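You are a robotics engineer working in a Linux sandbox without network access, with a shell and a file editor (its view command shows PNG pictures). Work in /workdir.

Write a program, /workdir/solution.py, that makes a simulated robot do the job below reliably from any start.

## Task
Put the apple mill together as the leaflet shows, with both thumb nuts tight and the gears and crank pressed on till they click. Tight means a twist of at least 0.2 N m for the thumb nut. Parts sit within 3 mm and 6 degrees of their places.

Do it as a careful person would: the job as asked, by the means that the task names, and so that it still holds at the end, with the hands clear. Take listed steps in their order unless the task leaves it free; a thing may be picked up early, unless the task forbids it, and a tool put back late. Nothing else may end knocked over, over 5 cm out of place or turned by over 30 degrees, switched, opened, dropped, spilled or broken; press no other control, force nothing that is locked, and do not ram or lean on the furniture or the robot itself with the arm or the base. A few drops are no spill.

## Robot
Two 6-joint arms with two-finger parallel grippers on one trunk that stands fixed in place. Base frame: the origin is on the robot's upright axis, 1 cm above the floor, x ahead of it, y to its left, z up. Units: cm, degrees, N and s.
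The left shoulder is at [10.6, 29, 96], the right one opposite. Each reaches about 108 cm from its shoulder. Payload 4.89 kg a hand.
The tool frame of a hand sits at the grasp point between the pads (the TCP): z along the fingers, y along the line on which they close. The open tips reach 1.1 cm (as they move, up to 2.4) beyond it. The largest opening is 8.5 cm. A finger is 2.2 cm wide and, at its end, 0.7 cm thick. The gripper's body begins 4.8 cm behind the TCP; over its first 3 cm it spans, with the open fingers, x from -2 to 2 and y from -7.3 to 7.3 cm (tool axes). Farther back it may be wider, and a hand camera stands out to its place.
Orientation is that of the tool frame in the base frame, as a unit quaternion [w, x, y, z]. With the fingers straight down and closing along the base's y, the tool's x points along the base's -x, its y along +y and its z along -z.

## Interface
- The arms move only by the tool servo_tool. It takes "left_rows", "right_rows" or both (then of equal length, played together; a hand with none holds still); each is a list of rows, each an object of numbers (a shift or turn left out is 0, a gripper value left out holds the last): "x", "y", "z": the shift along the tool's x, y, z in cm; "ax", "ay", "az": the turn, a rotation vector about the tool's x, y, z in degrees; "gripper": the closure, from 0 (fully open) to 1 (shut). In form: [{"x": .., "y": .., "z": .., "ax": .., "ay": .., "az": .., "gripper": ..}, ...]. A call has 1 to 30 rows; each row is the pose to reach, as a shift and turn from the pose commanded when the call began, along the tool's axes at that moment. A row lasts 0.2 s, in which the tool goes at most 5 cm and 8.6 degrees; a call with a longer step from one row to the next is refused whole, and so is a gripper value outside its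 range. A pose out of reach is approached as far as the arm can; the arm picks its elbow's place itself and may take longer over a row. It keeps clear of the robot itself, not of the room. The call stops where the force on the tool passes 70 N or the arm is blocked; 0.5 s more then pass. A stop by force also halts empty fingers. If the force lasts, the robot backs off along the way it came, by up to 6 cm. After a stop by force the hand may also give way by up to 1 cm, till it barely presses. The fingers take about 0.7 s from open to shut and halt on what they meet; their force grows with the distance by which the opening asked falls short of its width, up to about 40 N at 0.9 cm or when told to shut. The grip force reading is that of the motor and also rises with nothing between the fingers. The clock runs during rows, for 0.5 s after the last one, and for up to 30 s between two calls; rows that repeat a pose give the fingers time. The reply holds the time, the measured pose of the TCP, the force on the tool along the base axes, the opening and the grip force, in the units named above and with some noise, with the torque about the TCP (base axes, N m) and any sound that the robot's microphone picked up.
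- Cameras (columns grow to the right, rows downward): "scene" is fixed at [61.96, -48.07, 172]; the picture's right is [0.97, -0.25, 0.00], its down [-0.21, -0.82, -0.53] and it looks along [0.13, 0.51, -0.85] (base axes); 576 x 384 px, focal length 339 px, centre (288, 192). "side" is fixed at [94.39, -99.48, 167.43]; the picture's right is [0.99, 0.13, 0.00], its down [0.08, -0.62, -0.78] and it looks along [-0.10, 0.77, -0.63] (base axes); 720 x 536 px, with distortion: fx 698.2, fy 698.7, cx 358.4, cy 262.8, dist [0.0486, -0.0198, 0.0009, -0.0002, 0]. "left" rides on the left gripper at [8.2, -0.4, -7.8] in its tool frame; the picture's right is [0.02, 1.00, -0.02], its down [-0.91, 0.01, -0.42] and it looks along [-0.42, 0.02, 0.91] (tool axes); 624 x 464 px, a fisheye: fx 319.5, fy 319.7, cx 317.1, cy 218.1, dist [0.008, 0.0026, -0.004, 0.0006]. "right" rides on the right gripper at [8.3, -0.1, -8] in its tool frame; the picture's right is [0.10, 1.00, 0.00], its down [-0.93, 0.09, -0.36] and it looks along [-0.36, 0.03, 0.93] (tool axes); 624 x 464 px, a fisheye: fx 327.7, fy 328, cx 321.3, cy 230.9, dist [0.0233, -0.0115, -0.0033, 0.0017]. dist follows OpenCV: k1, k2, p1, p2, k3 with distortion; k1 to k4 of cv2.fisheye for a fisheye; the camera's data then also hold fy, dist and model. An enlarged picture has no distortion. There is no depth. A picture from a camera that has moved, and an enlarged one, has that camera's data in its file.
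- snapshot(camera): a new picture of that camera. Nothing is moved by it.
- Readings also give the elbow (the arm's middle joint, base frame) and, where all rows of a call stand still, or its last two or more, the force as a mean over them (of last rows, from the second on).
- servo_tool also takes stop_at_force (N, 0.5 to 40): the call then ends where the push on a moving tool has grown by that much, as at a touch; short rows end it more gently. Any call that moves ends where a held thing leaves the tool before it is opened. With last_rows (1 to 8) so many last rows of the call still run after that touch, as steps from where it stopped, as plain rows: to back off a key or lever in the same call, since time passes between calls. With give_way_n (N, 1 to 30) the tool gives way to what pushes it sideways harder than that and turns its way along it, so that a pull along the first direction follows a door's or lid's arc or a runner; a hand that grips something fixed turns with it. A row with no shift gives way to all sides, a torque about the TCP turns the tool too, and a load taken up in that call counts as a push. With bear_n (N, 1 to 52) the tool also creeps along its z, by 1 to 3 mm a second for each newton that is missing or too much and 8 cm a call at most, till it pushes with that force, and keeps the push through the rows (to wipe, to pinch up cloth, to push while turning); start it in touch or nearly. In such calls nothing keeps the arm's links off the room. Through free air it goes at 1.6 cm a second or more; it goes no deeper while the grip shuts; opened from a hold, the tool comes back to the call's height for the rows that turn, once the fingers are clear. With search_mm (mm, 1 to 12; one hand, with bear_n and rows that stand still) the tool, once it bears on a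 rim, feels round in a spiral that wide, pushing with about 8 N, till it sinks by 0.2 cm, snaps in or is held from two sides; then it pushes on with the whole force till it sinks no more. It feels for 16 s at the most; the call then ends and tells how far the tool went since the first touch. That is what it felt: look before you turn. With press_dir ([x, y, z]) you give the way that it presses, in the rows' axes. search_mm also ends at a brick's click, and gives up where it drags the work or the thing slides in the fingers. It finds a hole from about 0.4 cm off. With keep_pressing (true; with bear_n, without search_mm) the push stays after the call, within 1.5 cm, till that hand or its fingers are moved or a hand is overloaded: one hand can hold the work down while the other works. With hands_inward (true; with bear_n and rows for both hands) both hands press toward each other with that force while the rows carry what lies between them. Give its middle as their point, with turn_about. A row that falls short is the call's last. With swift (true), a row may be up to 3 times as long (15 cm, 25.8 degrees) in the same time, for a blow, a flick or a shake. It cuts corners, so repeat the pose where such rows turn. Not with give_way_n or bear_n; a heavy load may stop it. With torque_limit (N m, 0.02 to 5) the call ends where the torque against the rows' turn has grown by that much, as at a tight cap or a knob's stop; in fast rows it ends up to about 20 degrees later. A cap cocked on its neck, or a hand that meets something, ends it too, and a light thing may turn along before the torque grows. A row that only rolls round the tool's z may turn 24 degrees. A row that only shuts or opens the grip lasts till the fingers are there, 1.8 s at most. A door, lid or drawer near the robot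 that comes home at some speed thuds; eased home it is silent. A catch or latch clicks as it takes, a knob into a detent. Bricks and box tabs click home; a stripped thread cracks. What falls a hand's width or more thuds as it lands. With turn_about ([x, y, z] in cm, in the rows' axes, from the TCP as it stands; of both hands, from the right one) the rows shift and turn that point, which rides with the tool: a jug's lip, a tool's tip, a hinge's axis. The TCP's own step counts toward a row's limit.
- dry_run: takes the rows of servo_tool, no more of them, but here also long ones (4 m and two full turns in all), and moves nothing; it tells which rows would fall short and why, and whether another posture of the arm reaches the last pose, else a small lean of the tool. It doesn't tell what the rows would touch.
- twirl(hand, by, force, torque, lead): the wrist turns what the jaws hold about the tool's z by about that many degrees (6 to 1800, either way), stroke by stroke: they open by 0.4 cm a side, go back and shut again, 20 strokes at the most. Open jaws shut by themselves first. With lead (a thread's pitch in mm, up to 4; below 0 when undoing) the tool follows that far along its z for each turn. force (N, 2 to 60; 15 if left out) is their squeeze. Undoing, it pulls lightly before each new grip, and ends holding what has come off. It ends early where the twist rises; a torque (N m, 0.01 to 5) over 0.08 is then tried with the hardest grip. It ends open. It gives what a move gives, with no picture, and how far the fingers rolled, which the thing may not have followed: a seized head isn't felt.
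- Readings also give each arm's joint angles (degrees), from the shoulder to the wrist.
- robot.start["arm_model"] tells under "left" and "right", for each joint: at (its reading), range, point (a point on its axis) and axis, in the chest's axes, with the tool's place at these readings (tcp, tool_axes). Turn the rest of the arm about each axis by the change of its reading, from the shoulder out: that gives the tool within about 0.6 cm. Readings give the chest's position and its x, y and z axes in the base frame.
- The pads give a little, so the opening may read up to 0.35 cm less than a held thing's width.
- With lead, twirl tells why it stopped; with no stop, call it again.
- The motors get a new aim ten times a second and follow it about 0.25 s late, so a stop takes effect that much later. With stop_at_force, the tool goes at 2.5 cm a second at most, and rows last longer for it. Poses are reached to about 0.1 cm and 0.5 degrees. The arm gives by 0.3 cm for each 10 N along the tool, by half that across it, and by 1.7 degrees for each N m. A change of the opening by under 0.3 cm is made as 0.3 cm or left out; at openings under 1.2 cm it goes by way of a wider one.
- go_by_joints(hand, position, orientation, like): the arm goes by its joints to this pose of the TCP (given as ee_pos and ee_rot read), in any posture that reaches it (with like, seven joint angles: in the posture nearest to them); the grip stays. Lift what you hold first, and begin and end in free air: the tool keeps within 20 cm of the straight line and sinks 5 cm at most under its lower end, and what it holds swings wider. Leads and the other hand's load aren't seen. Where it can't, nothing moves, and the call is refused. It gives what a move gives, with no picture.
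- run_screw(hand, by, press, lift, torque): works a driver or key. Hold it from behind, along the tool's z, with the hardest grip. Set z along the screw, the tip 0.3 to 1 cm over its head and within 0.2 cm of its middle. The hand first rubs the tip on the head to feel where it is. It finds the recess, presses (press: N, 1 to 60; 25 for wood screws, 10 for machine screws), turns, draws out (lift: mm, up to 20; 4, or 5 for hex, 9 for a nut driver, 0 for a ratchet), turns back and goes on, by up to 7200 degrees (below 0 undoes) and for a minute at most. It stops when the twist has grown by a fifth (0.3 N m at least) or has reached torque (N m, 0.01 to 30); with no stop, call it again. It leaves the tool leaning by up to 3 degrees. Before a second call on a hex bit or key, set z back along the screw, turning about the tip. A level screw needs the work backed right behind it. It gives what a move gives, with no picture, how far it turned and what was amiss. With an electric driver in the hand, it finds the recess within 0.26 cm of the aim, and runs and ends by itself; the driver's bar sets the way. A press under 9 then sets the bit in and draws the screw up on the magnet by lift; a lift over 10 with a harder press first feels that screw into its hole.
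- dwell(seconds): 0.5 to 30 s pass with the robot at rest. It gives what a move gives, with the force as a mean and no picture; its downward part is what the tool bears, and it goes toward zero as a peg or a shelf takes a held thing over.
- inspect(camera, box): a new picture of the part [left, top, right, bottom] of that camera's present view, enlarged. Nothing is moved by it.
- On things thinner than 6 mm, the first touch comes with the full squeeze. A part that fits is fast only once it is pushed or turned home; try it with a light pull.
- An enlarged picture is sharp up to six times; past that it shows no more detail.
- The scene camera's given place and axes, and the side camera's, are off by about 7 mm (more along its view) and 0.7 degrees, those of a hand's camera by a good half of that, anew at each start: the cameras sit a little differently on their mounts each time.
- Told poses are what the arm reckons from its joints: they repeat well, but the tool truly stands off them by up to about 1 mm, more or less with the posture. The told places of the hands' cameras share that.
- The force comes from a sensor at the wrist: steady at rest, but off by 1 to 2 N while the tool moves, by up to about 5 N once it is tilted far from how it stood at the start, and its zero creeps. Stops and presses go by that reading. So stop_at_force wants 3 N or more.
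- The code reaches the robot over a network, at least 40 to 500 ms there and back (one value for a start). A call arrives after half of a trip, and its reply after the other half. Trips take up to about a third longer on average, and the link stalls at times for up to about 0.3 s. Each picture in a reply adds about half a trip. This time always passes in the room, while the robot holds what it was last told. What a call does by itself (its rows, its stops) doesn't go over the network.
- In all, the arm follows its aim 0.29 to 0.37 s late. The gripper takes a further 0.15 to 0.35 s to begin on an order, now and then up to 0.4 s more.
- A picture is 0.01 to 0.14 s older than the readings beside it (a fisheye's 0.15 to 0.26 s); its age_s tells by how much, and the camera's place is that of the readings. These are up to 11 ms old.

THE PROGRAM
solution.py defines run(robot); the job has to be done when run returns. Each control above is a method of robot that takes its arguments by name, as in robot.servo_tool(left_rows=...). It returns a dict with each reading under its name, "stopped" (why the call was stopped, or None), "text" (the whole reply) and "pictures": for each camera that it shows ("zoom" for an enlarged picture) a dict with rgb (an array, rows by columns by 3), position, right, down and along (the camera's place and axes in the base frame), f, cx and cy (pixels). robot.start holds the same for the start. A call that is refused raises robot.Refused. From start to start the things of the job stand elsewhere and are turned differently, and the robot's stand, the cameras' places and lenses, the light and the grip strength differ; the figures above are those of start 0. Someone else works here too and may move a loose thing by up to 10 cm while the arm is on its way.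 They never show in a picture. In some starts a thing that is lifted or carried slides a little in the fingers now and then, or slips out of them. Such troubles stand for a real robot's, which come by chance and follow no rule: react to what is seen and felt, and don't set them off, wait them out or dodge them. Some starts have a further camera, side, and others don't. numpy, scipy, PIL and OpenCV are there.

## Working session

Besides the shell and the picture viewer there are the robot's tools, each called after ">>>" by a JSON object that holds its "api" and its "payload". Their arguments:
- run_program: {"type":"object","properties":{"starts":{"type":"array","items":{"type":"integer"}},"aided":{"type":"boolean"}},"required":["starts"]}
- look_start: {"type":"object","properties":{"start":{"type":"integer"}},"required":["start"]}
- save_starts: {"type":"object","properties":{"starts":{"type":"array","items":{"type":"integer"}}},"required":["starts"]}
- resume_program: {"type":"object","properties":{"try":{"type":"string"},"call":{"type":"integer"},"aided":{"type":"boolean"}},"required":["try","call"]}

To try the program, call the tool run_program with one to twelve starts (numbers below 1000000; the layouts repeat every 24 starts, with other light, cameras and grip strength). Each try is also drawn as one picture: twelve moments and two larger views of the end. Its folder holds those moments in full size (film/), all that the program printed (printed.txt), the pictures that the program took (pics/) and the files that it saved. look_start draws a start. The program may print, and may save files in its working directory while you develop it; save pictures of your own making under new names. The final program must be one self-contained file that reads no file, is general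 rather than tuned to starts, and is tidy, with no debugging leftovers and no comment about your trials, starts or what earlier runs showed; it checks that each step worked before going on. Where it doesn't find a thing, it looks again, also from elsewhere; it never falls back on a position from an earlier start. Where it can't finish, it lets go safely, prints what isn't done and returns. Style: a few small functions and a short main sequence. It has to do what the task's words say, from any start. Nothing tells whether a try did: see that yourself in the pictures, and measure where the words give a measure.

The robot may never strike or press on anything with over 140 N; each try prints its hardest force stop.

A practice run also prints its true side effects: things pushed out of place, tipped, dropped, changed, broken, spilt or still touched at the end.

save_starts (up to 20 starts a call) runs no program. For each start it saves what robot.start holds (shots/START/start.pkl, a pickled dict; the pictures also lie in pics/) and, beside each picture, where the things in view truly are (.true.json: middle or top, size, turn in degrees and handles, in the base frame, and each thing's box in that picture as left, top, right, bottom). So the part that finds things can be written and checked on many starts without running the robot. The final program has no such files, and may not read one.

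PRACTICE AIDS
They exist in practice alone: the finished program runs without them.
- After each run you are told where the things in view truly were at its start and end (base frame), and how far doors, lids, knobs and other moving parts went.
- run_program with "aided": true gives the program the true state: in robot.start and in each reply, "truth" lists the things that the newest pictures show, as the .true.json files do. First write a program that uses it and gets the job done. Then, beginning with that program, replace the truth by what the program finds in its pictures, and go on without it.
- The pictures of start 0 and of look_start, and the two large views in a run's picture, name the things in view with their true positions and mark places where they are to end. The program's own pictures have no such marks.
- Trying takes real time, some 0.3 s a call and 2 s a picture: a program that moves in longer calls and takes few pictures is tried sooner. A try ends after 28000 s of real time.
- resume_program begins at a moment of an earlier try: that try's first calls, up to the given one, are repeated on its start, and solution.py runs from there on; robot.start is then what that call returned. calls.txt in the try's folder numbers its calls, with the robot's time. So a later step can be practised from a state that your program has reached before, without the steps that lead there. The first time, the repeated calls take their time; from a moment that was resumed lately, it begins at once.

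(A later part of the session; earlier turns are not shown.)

```bash
cd /workdir && cat src/c_vision.py src/d_arm.py
```

```text
# ---------------------------------------------------------------- fitting shapes to pictures

def camera_pose(picture):
    axes = np.array([picture["right"], picture["down"], picture["along"]], float).T
    return pose(Rotation.from_matrix(axes).as_matrix(), picture["position"])


class View:
    """A picture, its lens, and the camera's pose; `blinds` are the shapes that ride in front of it."""

    def __init__(self, picture, correction=np.eye(4), blinds=(), hand=None):
        self.told, self.hand, self.blinds = camera_pose(picture), hand, blinds
        self.pose = self.told @ correction
        self.rgb = np.asarray(picture["rgb"])
        self.size = np.array(self.rgb.shape[1::-1])
        self.f = np.array([picture["f"], picture.get("fy", picture["f"])])
        self.centre = np.array([picture["cx"], picture["cy"]]) - 0.5
        self.model, self.dist = picture.get("model"), picture.get("dist")
        self.unclaimed = np.ones(self.rgb.shape[:2], np.uint8)

    @cached_property
    def image(self):
        """Smoothed, on a scale on which an edge is about as strong in shade as in light."""
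        return np.log(cv2.GaussianBlur(np.float32(self.rgb), (0, 0), 0.7) + 40)

    def project(self, points, field=1.6):
        """Pixels of points in the base frame; those outside the lens's field land far off."""
        p = (np.asarray(points, float) - self.pose[:3, 3]) @ self.pose[:3, :3]
        xy = p[:, :2] / np.maximum(p[:, 2:], 1e-3)
        r = norm(xy, axis=1, keepdims=True) + 1e-9
        if self.model == "fisheye":
            t = np.arctan(r)
            xy = xy / r * t * np.polyval([*self.dist[::-1], 1], t * t)
        return np.where(r < field, xy * self.f + self.centre, -1e4)

    def rays(self, pixels):
        """Directions of pixels of the fisheye, in the camera's axes."""
        xy = cv2.fisheye.undistortPoints(((pixels - self.centre) / self.f)[None], np.eye(3), np.float64(self.dist))[0]
        return unit(np.c_[xy, np.ones(len(xy))])

    def holds(self, points, mask, rim=4):
        """Which points lie in the picture, and on the mask."""
        pixels = self.project(points)
        columns, rows = np.clip(pixels + 0.5, 0, self.size - 1).astype(int).T
        return ((pixels > rim) & (pixels < self.size - 1 - rim)).all(1) & (mask[rows, columns] > 0)

    @cached_property
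    def mask(self):
        """Where the gripper doesn't block the view."""
        mask = np.ones(self.size[::-1], np.uint8)
        for shape, T in self.blinds:
            for solid in shape.solids:
                pixels = self.project(apply(self.pose @ T, np.vstack(solid[:2])), np.inf)
                cv2.fillConvexPoly(mask, cv2.convexHull(np.int32(pixels)), 0)
        return mask

    def clear(self, points):
        """Which far points lie in the picture and beside the gripper."""
        return self.holds(points, self.mask)

    def sees(self, points, things):
        """Which points lie in the picture with none of the (shape, pose) things in front."""
        seen = self.holds(points, self.unclaimed)
        eye = self.pose[:3, 3]
        for shape, T in [*things, *((shape, self.pose @ T) for shape, T in self.blinds)]:
            rays, middle = unit(points - eye), apply(T, shape.middle) - eye
            near = seen & (norm(np.cross(rays, middle), axis=1) < shape.radius)
            if near.any():
                seen[near] = ~shape.hides(apply(inv(T), points[near]), apply(inv(T), eye))
        return seen

    def edges(self, shape, T, others=()):
        """The shape's visible edge samples, in its own frame."""
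        edges = shape.edges(apply(inv(T), self.pose[:3, 3]))
        points = apply(T, edges[:, :3])
        across = norm(np.cross(unit(points - self.pose[:3, 3]), edges[:, 3:] @ T[:3, :3].T), axis=1)
        return edges[self.sees(points, [(shape, T), *others]) & (across > 0.3)]

    def claim(self, shape, T, others):
        """Marks the edges of a thing that was found, so that they don't count for another."""
        edges = self.edges(shape, T, others)
        ends = [self.project(apply(T, edges[:, :3] + s * shape.step / 2 * edges[:, 3:]), np.inf) for s in SIDES]
        cv2.polylines(self.unclaimed, list(np.int32(np.stack(ends, 1).round())), False, 0, 2)


class Scan:
    """The picture's edge strength along a short line across each of a shape's edge samples."""

    def __init__(self, view, edges, T, sigma=None, reach=6):
        points = edges[:, :3]
        self.pixels = view.project(apply(T, points))
        along = unit(view.project(apply(T, points + 0.01 * edges[:, 3:])) - self.pixels)
        self.normals = np.c_[-along[:, 1], along[:, 0]]
        moved = [view.project(apply(T @ motion(v), points)) - self.pixels for v in np.eye(6) * 0.01]
        self.slopes = np.clip(np.einsum("kni,ni->nk", moved, self.normals) / 0.01, -500, 500)
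        if sigma is not None:
            reach = int(np.clip(2.5 * np.percentile(norm(self.slopes * sigma, axis=1), 90), reach, 90))
        self.reach = reach
        lines = self.pixels[:, None] + np.arange(-reach - 1, reach + 2)[:, None] * self.normals[:, None]
        strips = [cv2.remap(view.image, np.float32(lines + k * along[:, None]), None, cv2.INTER_LINEAR,
                            borderMode=cv2.BORDER_REPLICATE) for k in (-2, -1, 0, 1, 2)]
        mean, ends = sum(strips) / 5, (strips[4] + strips[3] - strips[1] - strips[0])[:, 1:-1] / 6
        self.strength = np.maximum(norm(mean[:, 2:] - mean[:, :-2], axis=2) / 2 - norm(ends, axis=2), 0)
        self.peaks = (self.strength >= ndimage.maximum_filter1d(self.strength, 5, axis=1)) \
            * self.strength ** 2 / (self.strength ** 2 + 0.04 ** 2)
        self.peaks[:, [0, -1]] = 0

    def nearest(self, width):
        """Offset (pixels) and quality (0 to 1) of the best edge near each sample."""
        offsets = np.arange(-self.reach, self.reach + 1)
        best = np.clip((self.peaks * np.exp(-0.5 * (offsets / width) ** 2)).argmax(1), 1, 2 * self.reach - 1)
        rows = np.arange(len(best))
        a, b, c = (self.strength[rows, best + k] for k in (-1, 0, 1))
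        return offsets[best] + np.clip((c - a) / (2 * (2 * b - a - c) + 1e-6), -0.5, 0.5), self.peaks[rows, best]

    def support(self):
        offsets, quality = self.nearest(1.5)
        return quality * np.exp(-0.5 * (offsets / 1.2) ** 2)

    def votes(self, moves, blur):
        """How well each of many small moves of the shape lays its edges on the picture's."""
        width = max(1.0, float(np.median(norm(self.slopes * blur, axis=1))))
        spread = ndimage.grey_dilation(self.peaks, size=(1, 2 * round(width / 2) + 1))
        spread = np.pad(ndimage.gaussian_filter1d(spread, width * 0.7, axis=1), ((0, 0), (1, 1)))
        rows = np.arange(0, len(spread), len(spread) // 250 + 1)
        columns = np.clip((moves @ self.slopes[rows].T + self.reach + 1.5).astype(int), 0, 2 * self.reach + 2)
        return spread[rows, columns].mean(1) * len(spread)


# A fitted pose, the share of its edges that the pictures bear out, their number, and the weight of the fit.
Fit = namedtuple("Fit", "pose score count weight")


def search(scans, sigma, offset):
    """The move, within sigma of the expected pose, that the scans vote for most."""
    random = np.random.default_rng(0)
    total = sum(len(scan.pixels) for scan in scans)
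    moves = random.normal(size=(1500, 6)) * sigma
    moves[0] = 0
    for share in (0.3, 0.15, 0.07):
        votes = sum(scan.votes(moves, sigma * share) for scan in scans) / total
        best = moves[np.argsort(0.004 * (((moves + offset) / sigma) ** 2).sum(1) - votes)[:30]]
        moves = np.vstack([best, np.repeat(best, 25, 0) + random.normal(size=(750, 6)) * sigma * share * 0.7])
    return best[0]


def fit(shape, expected, views, sigma, others=(), coarse=True):
    """Lays the shape's edges on those of the pictures; sigma tells how far off it may be, in its own axes."""
    sigma, T, weight = np.array(sigma, float), expected, np.zeros((6, 6))

    def visible():
        return [(view, edges) for view in views for edges in [view.edges(shape, T, others)] if len(edges) > 5]

    for share in (1.0, 0.3) if coarse else ():
        scans = [Scan(view, edges, T, sigma * share) for view, edges in visible()]
        if scans:
            T = T @ motion(search(scans, sigma * share, numbers(inv(expected) @ T) * share))
    seen = visible()
    if not seen:
        return Fit(expected, 0.0, 0, weight)
    for width in (3.0, 2.0, 1.5, 1.2, 1.0, 1.0):
        weight, pull = np.zeros((6, 6)), -numbers(inv(expected) @ T) / sigma ** 2
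        for view, edges in seen:
            scan = Scan(view, edges, T)
            offsets, quality = scan.nearest(width)
            weighted = scan.slopes.T * quality / (1 + (offsets / width) ** 2) ** 2 * 0.3
            weight, pull = weight + weighted @ scan.slopes, pull + weighted @ offsets
        T = T @ motion(np.linalg.solve(weight + np.diag(sigma ** -2), pull))
    support = np.concatenate([Scan(view, edges, T).support() for view, edges in seen])
    return Fit(T, float(support.mean()), len(support), weight)
# ---------------------------------------------------------------- the arms

HANDS = ("left", "right")
MIRROR = np.diag([1.0, -1, 1, 1])
SHOULDER = np.array([6.0, -42.0, 96.0])
UPPER_ARM, FOREARM, WRIST_ASIDE, WRIST_AHEAD, HAND_LENGTH = 42.5, 39.2, 13.35, 10.0, 24.2
JOINT_RANGE = np.array([(-120, 120), (-90, 110), (3, 162), (-65, 270), (10, 170), (-175, 175)])


def mirrored(side, T):
    """The left arm is the mirror image of the right one."""
    return T if side == "right" else MIRROR @ T @ MIRROR


def reach(points):
    """How far the points are from the nearer shoulder, seen from above."""
    return np.hypot(points[..., 0] - SHOULDER[0], abs(points[..., 1]) + SHOULDER[1])


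def links(q):
    upper = shift(*SHOULDER) @ turn("z", q[0]) @ turn("y", q[1])
    lower = upper @ shift(z=UPPER_ARM) @ turn("y", q[2])
    wrist = lower @ shift(0, WRIST_ASIDE, FOREARM) @ turn("y", -q[3])
    return upper, lower, wrist, wrist @ shift(WRIST_AHEAD) @ turn("x", 90 - q[4])


def tool_pose(side, q):
    return mirrored(side, links(q)[3] @ turn("z", -q[5]) @ shift(z=-HAND_LENGTH) @ DOWN)


def posture(side, T):
    """Joint angles for a tool pose, or for an array of them; NaN where the arm can't take it."""
    T = mirrored(side, T)
    x, y, z = np.moveaxis(T[..., :3, 3] - HAND_LENGTH * T[..., :3, 2] - SHOULDER, -1, 0)
    with np.errstate(invalid="ignore"):
        pan = np.arctan2(y, x) - np.arcsin(WRIST_ASIDE / np.hypot(x, y))
        c, s = np.cos(pan)[..., None], np.sin(pan)[..., None]
        ahead, aside = c * T[..., 0, :3] + s * T[..., 1, :3], c * T[..., 1, :3] - s * T[..., 0, :3]
        pitch = np.arctan2(-ahead[..., 2], -T[..., 2, 2])
        a = np.sqrt(x * x + y * y - WRIST_ASIDE ** 2) - WRIST_AHEAD * np.cos(pitch)
        b = z + WRIST_AHEAD * np.sin(pitch)
        elbow = np.arccos((a * a + b * b - UPPER_ARM ** 2 - FOREARM ** 2) / (2 * UPPER_ARM * FOREARM))
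        lift = np.arctan2(a, b) - np.arctan2(FOREARM * np.sin(elbow), UPPER_ARM + FOREARM * np.cos(elbow))
        q = np.degrees(np.stack([pan, lift, elbow, lift + elbow - pitch, np.arccos(aside[..., 2]),
                                 np.arctan2(aside[..., 0], aside[..., 1])], -1))
    return np.where(((q > JOINT_RANGE[:, 0]) & (q < JOINT_RANGE[:, 1])).all(-1, keepdims=True), q, np.nan)


def strain(side, T):
    """How awkward a tool pose is for the arm: 0 at ease, infinite near a limit."""
    _, _, elbow, _, bend, roll = np.moveaxis(posture(side, T), -1, 0)
    excess = np.maximum([(abs(elbow - 85) - 51) / 19, (abs(bend - 90) - 40) / 27, (abs(roll) - 135) / 32], 0)
    return np.where((excess < 1).all(0), 3 * (excess ** 2).sum(0), np.inf)


# For each link, the balls (x, y, z, radius) that cover it.
LINK_BALLS = [np.array(balls, float) for balls in (
    [(0, 13.8, z, 7) for z in range(0, 44, 7)] + [(0, 6, UPPER_ARM, 7)],
    [(0, 0, z, 6.5 if z < 6 else 5.3) for z in range(0, 41, 5)] + [(0, 5, FOREARM, 5.3)],
    [(x, 0, 0, 5.2) for x in (-2, 2, 6)],
    [(0, 0, z, 5) for z in (2, -2, -6)] + [(0, 0, -10, 4.5)])]
LOWER_ARM, WRIST, TRUNK_FRONT = slice(-15, None), slice(-9, None), 16


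def arm_balls(side, q):
    middles = np.vstack([apply(T, balls[:, :3]) for T, balls in zip(links(q), LINK_BALLS)])
    return middles * (1, 1 if side == "right" else -1, 1), np.vstack(LINK_BALLS)[:, 3]


@lru_cache(None)
def jaws(opening):
    """The gripper up to its flange, in the tool frame."""
    half, tip = opening / 2, tip_reach(opening)
    levels = [(tip, PAD / 2, half, half + 0.75), (tip - 3.8, PAD / 2, half, half + 1.35),
              (tip - 4.8, 1.95, half - 0.4, half + 2.8), (-6.2 - 0.2 * opening, 1.95, 0, 6.2 + 0.17 * opening),
              (-10.3, 1.95, 0, 5.0 + 0.3 * opening)]
    outlines = [box(span(x), (inner, outer), (z, z)).low for z, x, inner, outer in levels]
    finger = [Solid(a, b) for a, b in zip(outlines, outlines[1:])]
    return Shape(twice(finger) + [box(span(1.95), span(4.2), (-7, -4.8)), box(span(3.2), span(3.8), (-10.3, -7.5))])


def housing(camera):
    """The flange, the camera and their fittings, in the tool frame."""
    x, y, z = camera[:3, 3]
    strut = Solid(box((2, 4), span(1.3), (-13, -13)).low, box(span(1.4, x + 0.6), span(1.3, y), (z - 2.4, z - 2.4)).low)
    return Shape(lathe((-15, 4.1), (-10.3, 3.9)) + [strut, box((-5.6, -3), span(1.8), (-12.2, -8.2))]
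                 + placed(camera, [box(span(1.5), span(1.5), (-3.2, 0.1))]))


def straight(A, B, step=4.5, angle=8.0):
    """The poses along the straight way from A to B."""
    distance, degrees = apart(A, B)
    count = max(1, math.ceil(max(distance / step, degrees / angle)))
    return [between(A, B, k / count) for k in range(1, count + 1)]


def sweep(side, a, b):
    """The tool's poses while the joints go evenly from one posture to another."""
    count = 1
    while True:
        poses = [tool_pose(side, a + (b - a) * k / count) for k in range(count + 1)]
        excess = (np.array([apart(A, B) for A, B in zip(poses, poses[1:])]) / (4.4, 7.6)).max()
        if excess <= 1:
            return poses[1:]
        count = max(count + 1, int(count * excess))


class Trouble(Exception):
    """A step didn't go as planned."""


class Arm:
    """One arm: its readings, its moves and its camera. `load` is the thing in its fingers."""

    def __init__(self, robot, side):
        self.robot, self.side = robot, side
        self.mounts, self.correction, self.load, self.clicked = [], np.eye(4), None, False
        self.read(robot.start)
        self.aim = self.pose
        self.look()
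        self.housing = housing(self.mount)

    def read(self, reply):
        w, x, y, z = reply[self.side + "_ee_rot"]
        self.pose = pose(Rotation.from_quat([x, y, z, w]).as_matrix(), reply[self.side + "_ee_pos"])
        self.joints = np.delete(reply[self.side + "_joint angles"], 2)
        self.opening = reply[self.side + "_gripper_width"]
        self.force = np.array(reply[self.side + "_contact_force"])
        self.stopped = reply["stopped"] or ""
        self.clicked |= bool(re.search("heard.*(snap|click)", reply["text"]))
        self.text = reply["text"]  #dbg

    def call(self, tool, aim=None, **arguments):
        """Runs one of the robot's tools; rows count from its aim, which the readings show only roughly."""
        try:
            self.read(getattr(self.robot, tool)(**arguments))
        except self.robot.Refused as refusal:
            raise Trouble(f"a move was refused ({refusal})") from refusal
        lag = np.zeros(6) if aim is None or self.stopped else numbers(inv(self.pose) @ aim)
        give = np.repeat((0.04, 0.2), 3) * max(1, norm(self.force) - 2)
        self.aim = self.pose @ motion(np.clip(lag, -give, give))
        trace(self, tool, aim, arguments)  #dbg
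        if self.load:
            self.load.pose = self.pose @ self.load.held
            if self.has_lost_hold():
                raise Trouble(f"the {self.load.kind.name} slipped out of the fingers")

    def has_lost_hold(self):
        return self.opening < 0.5 * self.load.grip.width or "left the tool" in self.stopped

    def follow(self, poses, opening=None, **options):
        """Leads the tool through the poses; False if it was stopped on the way."""
        rows = [T for A, B in zip([self.aim, *poses], poses) for T in straight(A, B, 4.8, 8.4)]
        grip = {} if opening is None else {"gripper": float(np.clip(1 - opening / WIDEST, 0, 1))}
        while rows:
            count = len(list(itertools.takewhile(lambda T: apart(self.aim, T)[1] < 170, rows[:30])))
            steps = [dict(zip(("x", "y", "z", "ax", "ay", "az"), numbers(inv(self.aim) @ T).tolist()), **grip)
                     for T in rows[:count]]
            self.call("servo_tool", rows[count - 1], **{self.side + "_rows": steps}, **options)
            if self.stopped:
                return False
            rows = [T for B in rows[count:count + 1] for T in straight(self.aim, B, 4.8, 8.4)] + rows[count + 1:]
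        return True

    def slide(self, T, step=2.5, opening=None, **options):
        return self.follow(straight(self.aim, T, step, 2 * step + 1) + [T], opening, **options)

    def open(self, opening):
        self.follow([self.aim], opening)

    def feel(self, direction):
        """Bears lightly in that direction and feels round for a way in."""
        self.call("servo_tool", **{self.side + "_rows": [{}] * 3}, bear_n=8, search_mm=3,
                  press_dir=(direction @ self.pose[:3, :3]).tolist())
        self.slide(self.pose)

    def look(self):
        reply = self.robot.snapshot(camera=self.side)
        picture = reply["pictures"][self.side]
        self.mounts.append(numbers(inv(self.pose) @ camera_pose(picture)))
        self.mount = motion(trim_mean(self.mounts, 0.25))
        self.pose = camera_pose(picture) @ inv(self.mount)
        blind = jaws(round(self.opening, 1)), inv(self.mount @ self.correction)
        keep(self, picture, reply)  #dbg
        return View(picture, self.correction, [blind], self.side)
```

```bash
cd /workdir && cat src/e_calibrate.py src/f_find.py
```

```text
# ---------------------------------------------------------------- calibrating the hand cameras

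def features(view):
    grey = cv2.createCLAHE(3.0, (4, 4)).apply(cv2.cvtColor(view.rgb, cv2.COLOR_RGB2GRAY))
    spots, codes = cv2.SIFT_create(1500, contrastThreshold=0.02).detectAndCompute(grey, None)
    return view.rays(np.array([spot.pt for spot in spots]) - 0.25), np.sqrt(codes / codes.sum(1, keepdims=True))


def crossing(A, B, a, b):
    """For rays a and b of cameras A and B: by how many degrees they miss, where they meet, and how squarely."""
    a, b = np.einsum("...ij,...j->...i", A[..., :3, :3], a), np.einsum("...ij,...j->...i", B[..., :3, :3], b)
    base, normal = B[..., :3, 3] - A[..., :3, 3], np.cross(a, b)
    sine = norm(normal, axis=1) + 1e-9
    along_a, along_b = ((np.cross(base, ray) * normal).sum(1) / sine ** 2 for ray in (b, a))
    miss = np.degrees((normal * base).sum(1) / sine / np.hypot(along_a, along_b))
    return miss, A[..., :3, 3] + along_a[:, None] * a, sine * (np.minimum(along_a, along_b) > 18)


def shared_rays(views):
    """The features that two views share: the numbers of both views, and the rays in each."""
    found, matches = [features(view) for view in views], []
    for i, j in itertools.combinations(range(len(views)), 2):
        likeness = found[i][1] @ found[j][1].T
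        second, best = 1 - np.partition(likeness, -2, axis=1)[:, -2:].T
        a, b = found[i][0], found[j][0][likeness.argmax(1)]
        miss, _, sine = crossing(views[i].told, views[j].told, a, b)
        good = (best < 0.62 * second) & (abs(miss) < 1.8) & (sine > 0.08)
        matches.append((np.full(good.sum(), i), np.full(good.sum(), j), a[good], b[good]))
    return [np.concatenate(column) for column in zip(*matches)]


def calibrate(views):
    """Adjusts the views' poses till they agree; returns each camera's correction and the points seen."""
    i, j, a, b = shared_rays(views)
    hands = np.array([view.hand for view in views])
    prior = np.kron(inv(0.4 ** 2 * (hands[:, None] == hands) + 0.035 ** 2 * np.eye(len(views))), np.eye(6))
    errors, rows = np.zeros((len(views), 6)), np.arange(len(i))
    for width in (1.0, 0.7, 0.5, 0.35, 0.25, 0.18, 0.12, 0.1, 0.1, 0.1):
        poses = np.array([view.told @ motion(error) for view, error in zip(views, errors)])
        miss, points, sine = crossing(poses[i], poses[j], a, b)
        slopes = np.zeros((len(i), len(views), 6))
        for k, step in enumerate(map(motion, np.eye(6) * 0.01)):
            slopes[rows, i, k] = (crossing(poses[i] @ step, poses[j], a, b)[0] - miss) / 0.01
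            slopes[rows, j, k] = (crossing(poses[i], poses[j] @ step, a, b)[0] - miss) / 0.01
        slopes = slopes.reshape(len(i), -1)
        weighted = slopes.T / (width ** 2 + miss ** 2) / (1 + (miss / width) ** 2)
        errors -= np.linalg.solve(weighted @ slopes + prior, weighted @ miss + prior @ errors.ravel()).reshape(-1, 6)
    for view, error in zip(views, errors):
        view.pose = view.told @ motion(error)
    log('calibration', len(i), (abs(miss) < 0.1).sum(), np.bincount(np.r_[i, j][np.tile(abs(miss) < 0.1, 2)]), [(errors[hands == h].mean(0), errors[hands == h].std(0)) for h in HANDS])  #dbg
    return {hand: motion(errors[hands == hand].mean(0)) for hand in HANDS}, points[(abs(miss) < 0.1) & (sine > 0.25)]


def commonest(values, width):
    """The value round which most of the values gather."""
    middle = values[(abs(values[:, None] - values) < width).sum(1).argmax()]
    return float(np.median(values[abs(values - middle) < 2 * width]))
# ---------------------------------------------------------------- finding things on the table

CELL = 0.25


class TopView:
    """Maps of the edges that the views agree on, at any height over a patch of the table."""

    def __init__(self, views, low, high, table):
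        self.views, self.low, self.table, self.levels = views, np.array(low, float), table, {}
        self.size = (np.ceil((high - self.low) / CELL / 4) * 4).astype(int)

    def level(self, height):
        """Edge directions as doubled angles, so that texture with no direction cancels out."""
        if height not in self.levels:
            xs, ys = np.meshgrid(*(self.low[k] + (np.arange(0, self.size[k], 4) + 1.5) * CELL for k in (0, 1)))
            points = np.c_[xs.ravel(), ys.ravel(), np.full(xs.size, self.table + height)]
            total, weights = np.zeros((*self.size[::-1], 2), np.float32), 0.25
            for view in self.views:
                rays = view.pose[:3, 3] - points
                weight = np.clip(unit(rays)[:, 2] * 3 - 1.5, 0.02, 1) * view.clear(points) * np.minimum(1, 45 / norm(rays, axis=1))
                weight = cv2.erode(np.float32(weight.reshape(xs.shape)), None)
                weight, pixels = (cv2.resize(np.float32(a), tuple(self.size))
                                  for a in (weight, view.project(points).reshape(*xs.shape, 2)))
                image, unclaimed = (cv2.remap(a, pixels, None, cv2.INTER_LINEAR) for a in (view.image, view.unclaimed))
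                total += (weight * unclaimed)[..., None] * directions(image)
                weights += weight
            total /= weights[..., None]
            self.levels[height] = cv2.split(cv2.GaussianBlur(total, (0, 0), 0.7) - 0.7 * cv2.blur(total, (13, 13)))
        return self.levels[height]

    def match(self, kind, stance):
        """The poses, best first, at which the outline of a part in that stance lies on the most edges."""
        edges = outline(kind, stance)
        radius = norm(edges[:, :2], axis=1).max()
        border = math.ceil(radius / CELL) + 1
        heights = np.round(edges[:, 2] * 2) / 2
        maps = {height: [np.pad(m, border) for m in self.level(height)] for height in set(heights)}
        period = kind.period(stance)
        best, yaws = np.zeros(self.size[::-1], np.float32), np.zeros(self.size[::-1], np.float32)
        for yaw in np.linspace(0, period, math.ceil(math.radians(period) * radius / 0.6), endpoint=False):
            cells = np.round(apply(turn("z", yaw), edges[:, :3])[:, :2] / CELL).astype(int) + border
            angles = 2 * (np.arctan2(edges[:, 4], edges[:, 3]) + math.radians(yaw))
            score = np.zeros_like(best)
            for (x, y), angle, height in zip(cells, angles, heights):
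                for share, part in zip((-math.cos(angle), -math.sin(angle)), maps[height]):
                    cv2.scaleAdd(part[y:y + len(best), x:x + best.shape[1]], share / len(edges), score, score)
            yaws[score > best] = yaw
            best = np.maximum(best, score)
        ys, xs = np.nonzero((best == ndimage.maximum_filter(best, 11)) & (best > max(0.04, 0.55 * best.max())))
        return [(best[y, x], shift(*(self.low + CELL * np.array([x, y])), self.table) @ turn("z", yaws[y, x]) @ stance)
                for y, x in sorted(zip(ys, xs), key=lambda cell: -best[cell])]


def directions(image):
    gx, gy = cv2.Sobel(image, -1, 1, 0, scale=1 / 8), cv2.Sobel(image, -1, 0, 1, scale=1 / 8)
    xx, xy, yy = (cv2.transform(a, np.ones((1, 3), np.float32)) for a in (gx * gx, gx * gy, gy * gy))
    return cv2.merge([xx - yy, 2 * xy]) / (xx + yy + 0.06 ** 2)[..., None]


def outline(kind, stance):
    """Some fairly level edges of a part in that stance, as they show from above."""
    eye = apply(inv(stance), 1000 * UP)
    edges = kind.shape.edges(eye)
    edges = edges[~kind.shape.hides(edges[:, :3] + 0.1 * unit(eye), eye)]
    edges = np.c_[apply(stance, edges[:, :3]), edges[:, 3:] @ stance[:3, :3].T]
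    edges = edges[abs(edges[:, 5]) < 0.65]
    covered = (norm(edges[:, None, :2] - edges[:, :2], axis=2) < 0.25) & (edges[:, None, 2] < edges[:, 2] - 0.3)
    edges = edges[~covered.any(1)]
    return edges[np.random.default_rng(0).permutation(len(edges))[:max(80, int(3 * kind.shape.radius))]]


def lying(T, place, yaw):
    """Uncertainty of a thing that lies on the table, in its own axes."""
    up = abs(T[2, :3])
    return np.r_[place * (1 - up) + 0.06 * up, 0.15 * (1 - up) + yaw * up]


def best_views(views, shape, T, count=3):
    points = apply(T, shape.corners[::len(shape.corners) // 20 + 1])

    def worth(view):
        ray = view.pose[:3, 3] - points.mean(0)
        return view.clear(points).mean() ** 2 * ray[2] / (ray @ ray)

    return sorted(views, key=worth, reverse=True)[:count]


def evidence(found):
    return (found.score - 0.25) * found.count


def merit(found):
    return (found.score - 0.25) * found.count ** 0.25


def is_free(shape, T, others):
    """Whether none of the other things is in that place already."""
    return all(gap(shape, T, other, P) > -0.45 and norm(apply(T, shape.middle) - apply(P, other.middle)) > 1.5
               for other, P in others)


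def is_propped(shape, T, others):
    return any(gap(shape, T, other, P) < 0.4 for other, P in others if other not in (LEAFLET.shape, CRATE.shape))


def perches(kind, top, last, others):
    """The likeliest poses for a part that has come to lie on other things, under or near its last pose."""
    place, shape = apply(last, kind.shape.middle)[:2], kind.shape
    patch = TopView(top.views, place - 20, place + 20, top.table)
    corners = np.vstack([apply(T, other.corners) for other, T in others if other is not LEAFLET.shape])
    tallest = corners[(abs(corners[:, :2] - place) < 20).all(1), 2].max(initial=top.table) - top.table

    def rests(T):
        return is_propped(shape, shift(z=-0.7) @ T, others) and is_free(shape, shift(z=1) @ T, others)

    rankings = [[shift(z=-depth) @ last for depth in np.arange(last[2, 3] - top.table, 0, -0.7)]]
    for stance in kind.stances + kind.falls:
        guesses = [guess for lift in np.arange(0.5, tallest + 0.5) for guess in patch.match(kind, shift(z=lift) @ stance)]
        rankings.append([T for _, T in sorted(guesses, key=first, reverse=True)])
    return [T for ranking in rankings for T in itertools.islice(filter(rests, ranking), 10)]


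def tell_rollers(views, kinds, poses, others):
    """Which kind of roller lies at each of the poses, and which way it points, as (kind, pose)."""
    others = [*others, *((ROLLER.shape, T @ shift(z=-0.3)) for T in poses)]

    @lru_cache(None)
    def likeness(kind, number, angle):
        T, total = poses[number] @ turn("z", angle), 0.0
        for view in best_views(views, kind.shape, T, 6):
            edges = view.edges(kind.shape, T, others)
            ends = edges[abs(edges[:, 1]) > 8.3]
            total += (Scan(view, ends, T).support() - 0.3).sum() if len(ends) else 0
        log('roller', kind.name, number, angle, round(total))  #dbg
        return total

    ways = [[max(((kind, number, angle) for angle in (0, 180)), key=lambda way: likeness(*way))
             for number, kind in enumerate(order)] for order in itertools.permutations(kinds, len(poses))]
    best = max(ways, key=lambda choice: sum(likeness(*way) for way in choice))
    return [(kind, poses[number] @ turn("z", angle)) for kind, number, angle in best]


def find_leaflet(views, points, table):
    """The leaflet is the leaning plane that most of the raised points lie on."""
    points = points[(points[:, 2] > table + 1) & (points[:, 2] < table + 28) & (norm(points[:, :2], axis=1) < 160)]
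    options = []
    for yaw in range(-60, 61):
        ahead, aside, up = apply(turn("z", -yaw), points).T
        foot = ahead - (up - table) / math.tan(math.radians(60))
        middle = commonest(foot, 0.25)
        on = abs(foot - middle) < 0.35
        options.append((on.sum(), turn("z", yaw) @ shift(middle, np.percentile(aside[on], (1, 99)).mean(), table)))
    count, T = max(options, key=lambda option: option[0])
    found = fit(LEAFLET.shape, T, best_views(views, LEAFLET.shape, T, 5), (0.2, 2, 0.03, 0.1, 0.3, 0.7))
    return [found.pose] if count > 40 else []


def on_table(tabletop, points, rim):
    """Whether all the points are at least `rim` inside the table top at that pose."""
    return (abs(apply(inv(tabletop), points)[..., :2]) < TABLE.shape.corners[:, :2].max(0) - rim).all((-1, -2))


def find_table(top, points):
    """The table top is the oblong that lies on edges, and round the points that were seen at its height."""
    grain = points[abs(points[:, 2] - top.table) < 0.25, None]
    return max(top.match(TABLE, np.eye(4)), key=lambda guess: guess[0] * on_table(guess[1], grain, -1).mean() ** 3)[1]
```

```bash
cd /workdir && cat src/g_bench.py
```

```text
# ---------------------------------------------------------------- the bench: what is where, and how to get there

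class Thing:
    """`seat` is its pose on the frame once it is fitted; `held` is its pose in the tool that has it by `grip`."""

    def __init__(self, kind, pose):
        self.kind, self.shape, self.pose = kind, kind.shape, pose
        self.seat = self.grip = self.held = None

    def has_fallen(self):
        return all(((self.pose @ self.kind.alike)[:, 2, :3] @ T[2, :3]).max() < 0.8 for T in self.kind.stances)


# Tool poses of the right arm, mirrored for the left: x, y, and turns about z, x and y.
SURVEY = [shift(x, y, 109) @ turn("z", a) @ turn("x", b) @ turn("y", c) @ DOWN for x, y, a, b, c in (
    (80, -30, -100, -15, 25), (78, -72, -90, 0, 15), (66, -60, 10, 25, -10), (70, -44, 130, 10, -10),
    (80, -46, 90, 10, 30), (74, -6, 90, -15, 25), (68, -20, -10, -20, -10))]
VIEWPOINTS = (shift(), shift(-7, -4, 1), shift(-4, 3, 2))
PARKED = shift(40, -68, 113) @ turn("z", -45) @ DOWN
PARKED_JOINTS = posture("right", PARKED)
WORKSPACE = np.array([(42, -94), (132, 94)])
STOCK = (FRAME, HOPPER, GUARD, DISH, ROLLER, REST, BOARD, CRANK, LARGE_GEAR, SMALL_GEAR, BAR, NUT, CRATE)
MOVABLE = (HOPPER, GUARD, DISH, BOARD, CRANK, LARGE_GEAR, SMALL_GEAR, BAR, NUT)
LOOKALIKES = {FRAME: [turn("z", 180)], NUT: [shift(z=2) @ DOWN], GUARD: [shift(z=2.2) @ DOWN]}


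def is_seen(kind, found):
    """Whether a fit is good enough; many edges of the dish and the gears show only faintly."""
    return found.score > (0.34 if kind in (DISH, *GEARS) else 0.41)


def overlooks(thing):
    """Tool poses high above the table from which the camera sees where a thing was, from all sides."""
    place = shift(*apply(thing.pose, thing.shape.middle)[:2], 84)
    return [place @ T @ turn("x", 22) @ DOWN @ shift(-8, 0, -28) for T in turns("z", 4)]


def raised(side, T, level):
    """The pose lifted to a level, and drawn toward the shoulder as far as that needs."""
    inward = unit((mirrored(side, shift(*SHOULDER))[:3, 3] - T[:3, 3]) * (1, 1, 0))
    poses = [shift(*(inward * pull + UP * max(0, level - T[2, 3]))) @ T for pull in range(0, 30, 2)]
    return next((U for U in poses if posture(side, U)[2] > 14), None)


class Bench:
    """The arms and the things on the table; nothing is put down in the `reserved` shapes.

    `handled` is the part that a hand went for last, and `lost` are the things that went from where they were."""

    def __init__(self, robot):
        self.arms = [Arm(robot, side) for side in HANDS]
        self.things, self.lost, self.reserved, self.viewpoints = [], [], [], itertools.cycle(VIEWPOINTS)
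        self.table = self.tabletop = self.frame = self.handled = None

    def all(self, kind):
        return [thing for thing in self.things if thing.kind is kind]

    def fitted(self):
        return [thing for thing in self.things if thing.seat is not None]

    def loose(self):
        """The parts that may be moved out of the way."""
        return [thing for thing in self.things if thing.kind in MOVABLE and thing.seat is None]

    def imagine(self, gone, added=()):
        bench = copy.copy(self)
        bench.things = [thing for thing in self.things if thing not in gone] + list(added)
        return bench

    def besides(self, *things):
        return [(thing.shape, thing.pose) for thing in self.things if thing not in things]

    def other(self, arm):
        return self.arms[arm is self.arms[0]]

    def put(self, thing, T):
        """Notes a thing's new pose; the frame and the fitted parts go along with each other."""
        thing.pose = T
        if thing.seat is not None:
            self.frame.pose = T @ inv(thing.seat)
        for part in self.fitted():
            part.pose = self.frame.pose @ part.seat

    def room(self, arm, T, opening, part=None, held=None, enough=1.0, alone=False):
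        """The least gap round the arm with its tool at T, about to take a part or holding it.

        If it works alone, the other arm counts as parked."""
        q, fingers, other = posture(arm.side, T), jaws(round(opening, 1)), self.other(arm)
        if np.isnan(q).any() or apply(T, fingers.corners)[:, 2].min() < self.table + 0.1:
            return -1.0
        balls, radii = arm_balls(arm.side, q)
        if (balls[WRIST, 0] - radii[WRIST]).min() < TRUNK_FRONT:
            return -1.0
        shapes = [(fingers, T), (arm.housing, T)] + ([] if held is None else [(part.shape, T @ held)])
        gaps = [enough, (balls[:, 2] - radii).min() - self.table - 1]
        gaps += [apply(P, shape.corners)[:, 2].min() - self.table for shape, P in shapes[1:]]
        there = mirrored(other.side, PARKED) if alone else other.pose
        for shape, P in self.besides(part) + [(jaws(round(other.opening, 1)), there), (other.housing, there)]:
            gaps += [gap(*moving, shape, P, enough) for moving in shapes]
            gaps.append(shape.closest(apply(inv(P), balls[LOWER_ARM]), enough + 5.5) - 5.5)
            if min(gaps) < -0.3:
                return -1.0
        their, sizes = arm_balls(other.side, PARKED_JOINTS if alone else other.joints)
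        gaps.append((norm(balls[:, None] - their, axis=2) - radii[:, None] - sizes).min() - 2)
        return min(gaps + [shape.closest(apply(inv(P), their), enough + 8) - 8 for shape, P in shapes])

    def inland(self, points):
        """The shifts that would bring the points well inside the table's edge."""
        local, most = apply(inv(self.tabletop), points)[..., :2], TABLE.shape.corners[:, :2].max(0) - 14
        return (np.clip(local, -most, most) - local) @ self.tabletop[:2, :2].T

    def route(self, arm, goal, opening):
        """The lowest way to the goal that keeps well clear of everything, and above where loose parts may be put.

        A load is drawn away from the table's edge as it rises."""
        load, start = arm.load, arm.aim
        is_loose = load and self.room(arm, start, opening, load, load.held) >= 1
        rises = [shift(*self.inland(load.pose[:3, 3])) @ start, start] if is_loose else [start]
        lowest = apply(load.held, load.shape.corners) if load else jaws(0).corners
        floor = self.table + 10 + max(-(lowest @ T[2, :3]).min() for T in (start, goal))
        for margin, level, rise in itertools.product((2.5, 0.8), np.arange(floor, self.table + 48, 4), rises):
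            a, b = raised(arm.side, rise, level), raised(arm.side, goal, level)
            if a is None or b is None:
                continue
            across = sweep(arm.side, posture(arm.side, a), posture(arm.side, b))
            legs = straight(start, a, 2) + straight(b, goal, 2)
            needs = [min(norm((T - end)[:axes, 3]) for end in (start, goal))
                     for poses, axes in ((across, 3), (legs, 2)) for T in poses]
            if all(self.room(arm, T, opening, load, load and load.held, 2.6) > min(margin, 0.35 * need - 0.3)
                   for T, need in zip(across + legs, needs)):
                return straight(start, a) + [a] + across + straight(b, goal) + [goal] * 2
        raise Trouble(f"there is no free way for the {arm.side} arm")

    def travel(self, arm, goal, opening=None):
        if not arm.follow(self.route(arm, goal, max(arm.opening, opening or 0)), opening):
            raise Trouble(f"the {arm.side} arm was {arm.stopped}")

    def park(self, arm):
        goal = mirrored(arm.side, PARKED)
        if self.table is None:
            arm.follow(sweep(arm.side, arm.joints, posture(arm.side, goal)))
        elif apart(arm.pose, goal)[0] > 2:
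            self.travel(arm, goal)

    def measure(self, thing, views, sigma, coarse=True):
        found = fit(thing.shape, thing.pose, views, sigma, self.besides(thing), coarse)
        log('    fit', thing.kind.name, round(found.score, 2), found.count, numbers(inv(thing.pose) @ found.pose))  #dbg
        drawn(views, thing, found, self.besides(thing))  #dbg
        return found

    def confirm(self, thing, view, sigma):
        for wider in (1, 3):
            found = self.measure(thing, [view], wider * sigma)
            if is_seen(thing.kind, found):
                return self.put(thing, found.pose)
        raise Trouble(f"the {thing.kind.name} is not where it was")

    def tour(self):
        """Pictures of the whole table from high above it, each time from somewhat different places."""
        views, aside = [], next(self.viewpoints)
        for arm in self.arms[::-1]:
            self.park(self.other(arm))
            for T in SURVEY:
                way = sweep(arm.side, arm.joints, posture("right", aside @ T))
                arm.follow(way + way[-1:] * 2, WIDEST)
                views.append(arm.look())
            for T in overlooks(self.handled) if self.handled else ():
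                if strain(arm.side, T) < 1 and self.room(arm, T, WIDEST) >= 1:
                    self.travel(arm, T)
                    views.append(arm.look())
        return views

    def survey(self):
        """Looks over the table, and finds whatever is new or no longer where it was."""
        views = self.tour()
        if self.table is None:
            self.get_bearings(views)
        top = TopView(views, *WORKSPACE, self.table)
        self.forget_moved(views, [thing for thing in self.things if thing.seat is None and thing.kind is not LEAFLET])
        self.look_for(FRAME, top)
        if not self.all(FRAME):
            raise Trouble("the frame is not to be seen")
        self.frame, claimed = self.all(FRAME)[0], 0
        self.put(self.frame, self.frame.pose)
        for kind in STOCK:
            for thing, view in itertools.product(self.things[claimed:], views):
                view.claim(thing.shape, thing.pose, self.besides(thing))
            claimed = len(self.things)
            self.look_for(kind, top)
        checkpoint(self, 'survey'); STATES[CALLS[0]].update(views=len(views), drops=[(t.kind.name, t.pose) for t in self.lost])  #dbg
        if self.handled and len(self.all(self.handled.kind)) < self.handled.kind.count:
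            raise Trouble(f"the {self.handled.kind.name} is not to be seen")

    def get_bearings(self, views):
        corrections, points = calibrate(views)
        for arm in self.arms:
            arm.correction = corrections[arm.side]
        over = ((points[:, :2] > WORKSPACE[0]) & (points[:, :2] < WORKSPACE[1])).all(1) & (points[:, 2] > 40)
        self.table = commonest(points[over, 2], 0.12)
        self.tabletop = find_table(TopView(views, *WORKSPACE, self.table), points)
        self.things = [Thing(LEAFLET, T) for T in find_leaflet(views, points, self.table)]

    def forget_moved(self, views, things):
        for thing in things:
            found = self.measure(thing, best_views(views, thing.shape, thing.pose), lying(thing.pose, 0.1, 1), False)
            if not is_seen(thing.kind, found) or thing is self.handled:
                self.lose(thing)

    def lose(self, thing):
        self.things.remove(thing)
        self.lost.append(thing)

    def candidates(self, kind, top, others):
        """Fits of the kind at the places where the top view suggests it, the likeliest first."""
        shape, fits = kind.shape, []

        def may_be(T):
            middle = apply(T, [shape.middle])
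            return on_table(self.tabletop, middle, 0) and reach(middle) < 110 + shape.radius and is_free(shape, T, others)

        def fit_at(T, views):
            riders = [(part.shape, T @ part.seat) for part in self.fitted() if kind is FRAME]
            return fit(shape, T, views, lying(T, 0.3, 30 / shape.radius), others + riders)

        for number, stance in enumerate(kind.stances + kind.falls):
            for T in itertools.islice(filter(may_be, (T for _, T in top.match(kind, stance))), 4 + 2 * kind.count):
                views = best_views(top.views, shape, T)
                found = max((fit_at(P, views) for P in T @ [np.eye(4), *LOOKALIKES.get(kind, ())]), key=evidence)
                fits.append((merit(found) * (1 if number < len(kind.stances) else 0.87), found))
        lost = [thing for thing in self.lost if thing.kind in (ROLLERS if kind is ROLLER else [kind])]
        if lost and lost[0].kind in PARTS:
            poses = [found.pose for _, found in sorted(fits, key=first)[-6:]]
            poses += [T for thing in lost for T in perches(kind, top, thing.pose, others)]
            fits += [(0.72 * merit(found), found) for T in poses for found in self.fit_askew(kind, T, top.views, others)]
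        CANDS[kind.name] = sorted(fits, key=first, reverse=True)  #dbg
        return [found for _, found in sorted(fits, key=first, reverse=True) if found.count > 100]

    def fit_askew(self, kind, T, views, others):
        """Fits near that pose at which the part, at any tilt, rests on another thing, which it may also hide."""
        shape, views = kind.shape, best_views(views, kind.shape, T, 5)
        supports = others + [(thing.shape, thing.pose) for thing in self.lost if thing.kind is not kind or kind.count > 1]
        for share in (1.3, 1, 0.4):
            found = fit(shape, T, views, np.repeat((0.4, 10), 3) * share, others)
            T = found.pose
            if found.score < 0.2 or found.count < 300:
                return
            if apply(T, shape.corners)[:, 2].min() > self.table - 0.3 and is_propped(shape, T, supports):
                yield found

    def look_for(self, kind, top):
        kinds = list(ROLLERS) if kind is ROLLER else [kind] * kind.count
        for thing in self.things:
            if thing.kind in kinds:
                kinds.remove(thing.kind)
        others, poses = self.besides(*self.fitted() * (kind is FRAME)), []
        for found in self.candidates(kind, top, others) if kinds else ():
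            free = is_free(kind.shape, found.pose, others + [(kind.shape, T) for T in poses])
            if is_seen(kind, found) and free and len(poses) < len(kinds):
                poses.append(found.pose)
                log('found', kind.name, round(found.score, 2), found.pose[:3, 3], round(heading(found.pose)), found.pose[2, :3])  #dbg
        finds = tell_rollers(top.views, kinds, poses, others) if kind is ROLLER else zip(kinds, poses)
        self.things += [Thing(*find) for find in finds]
```

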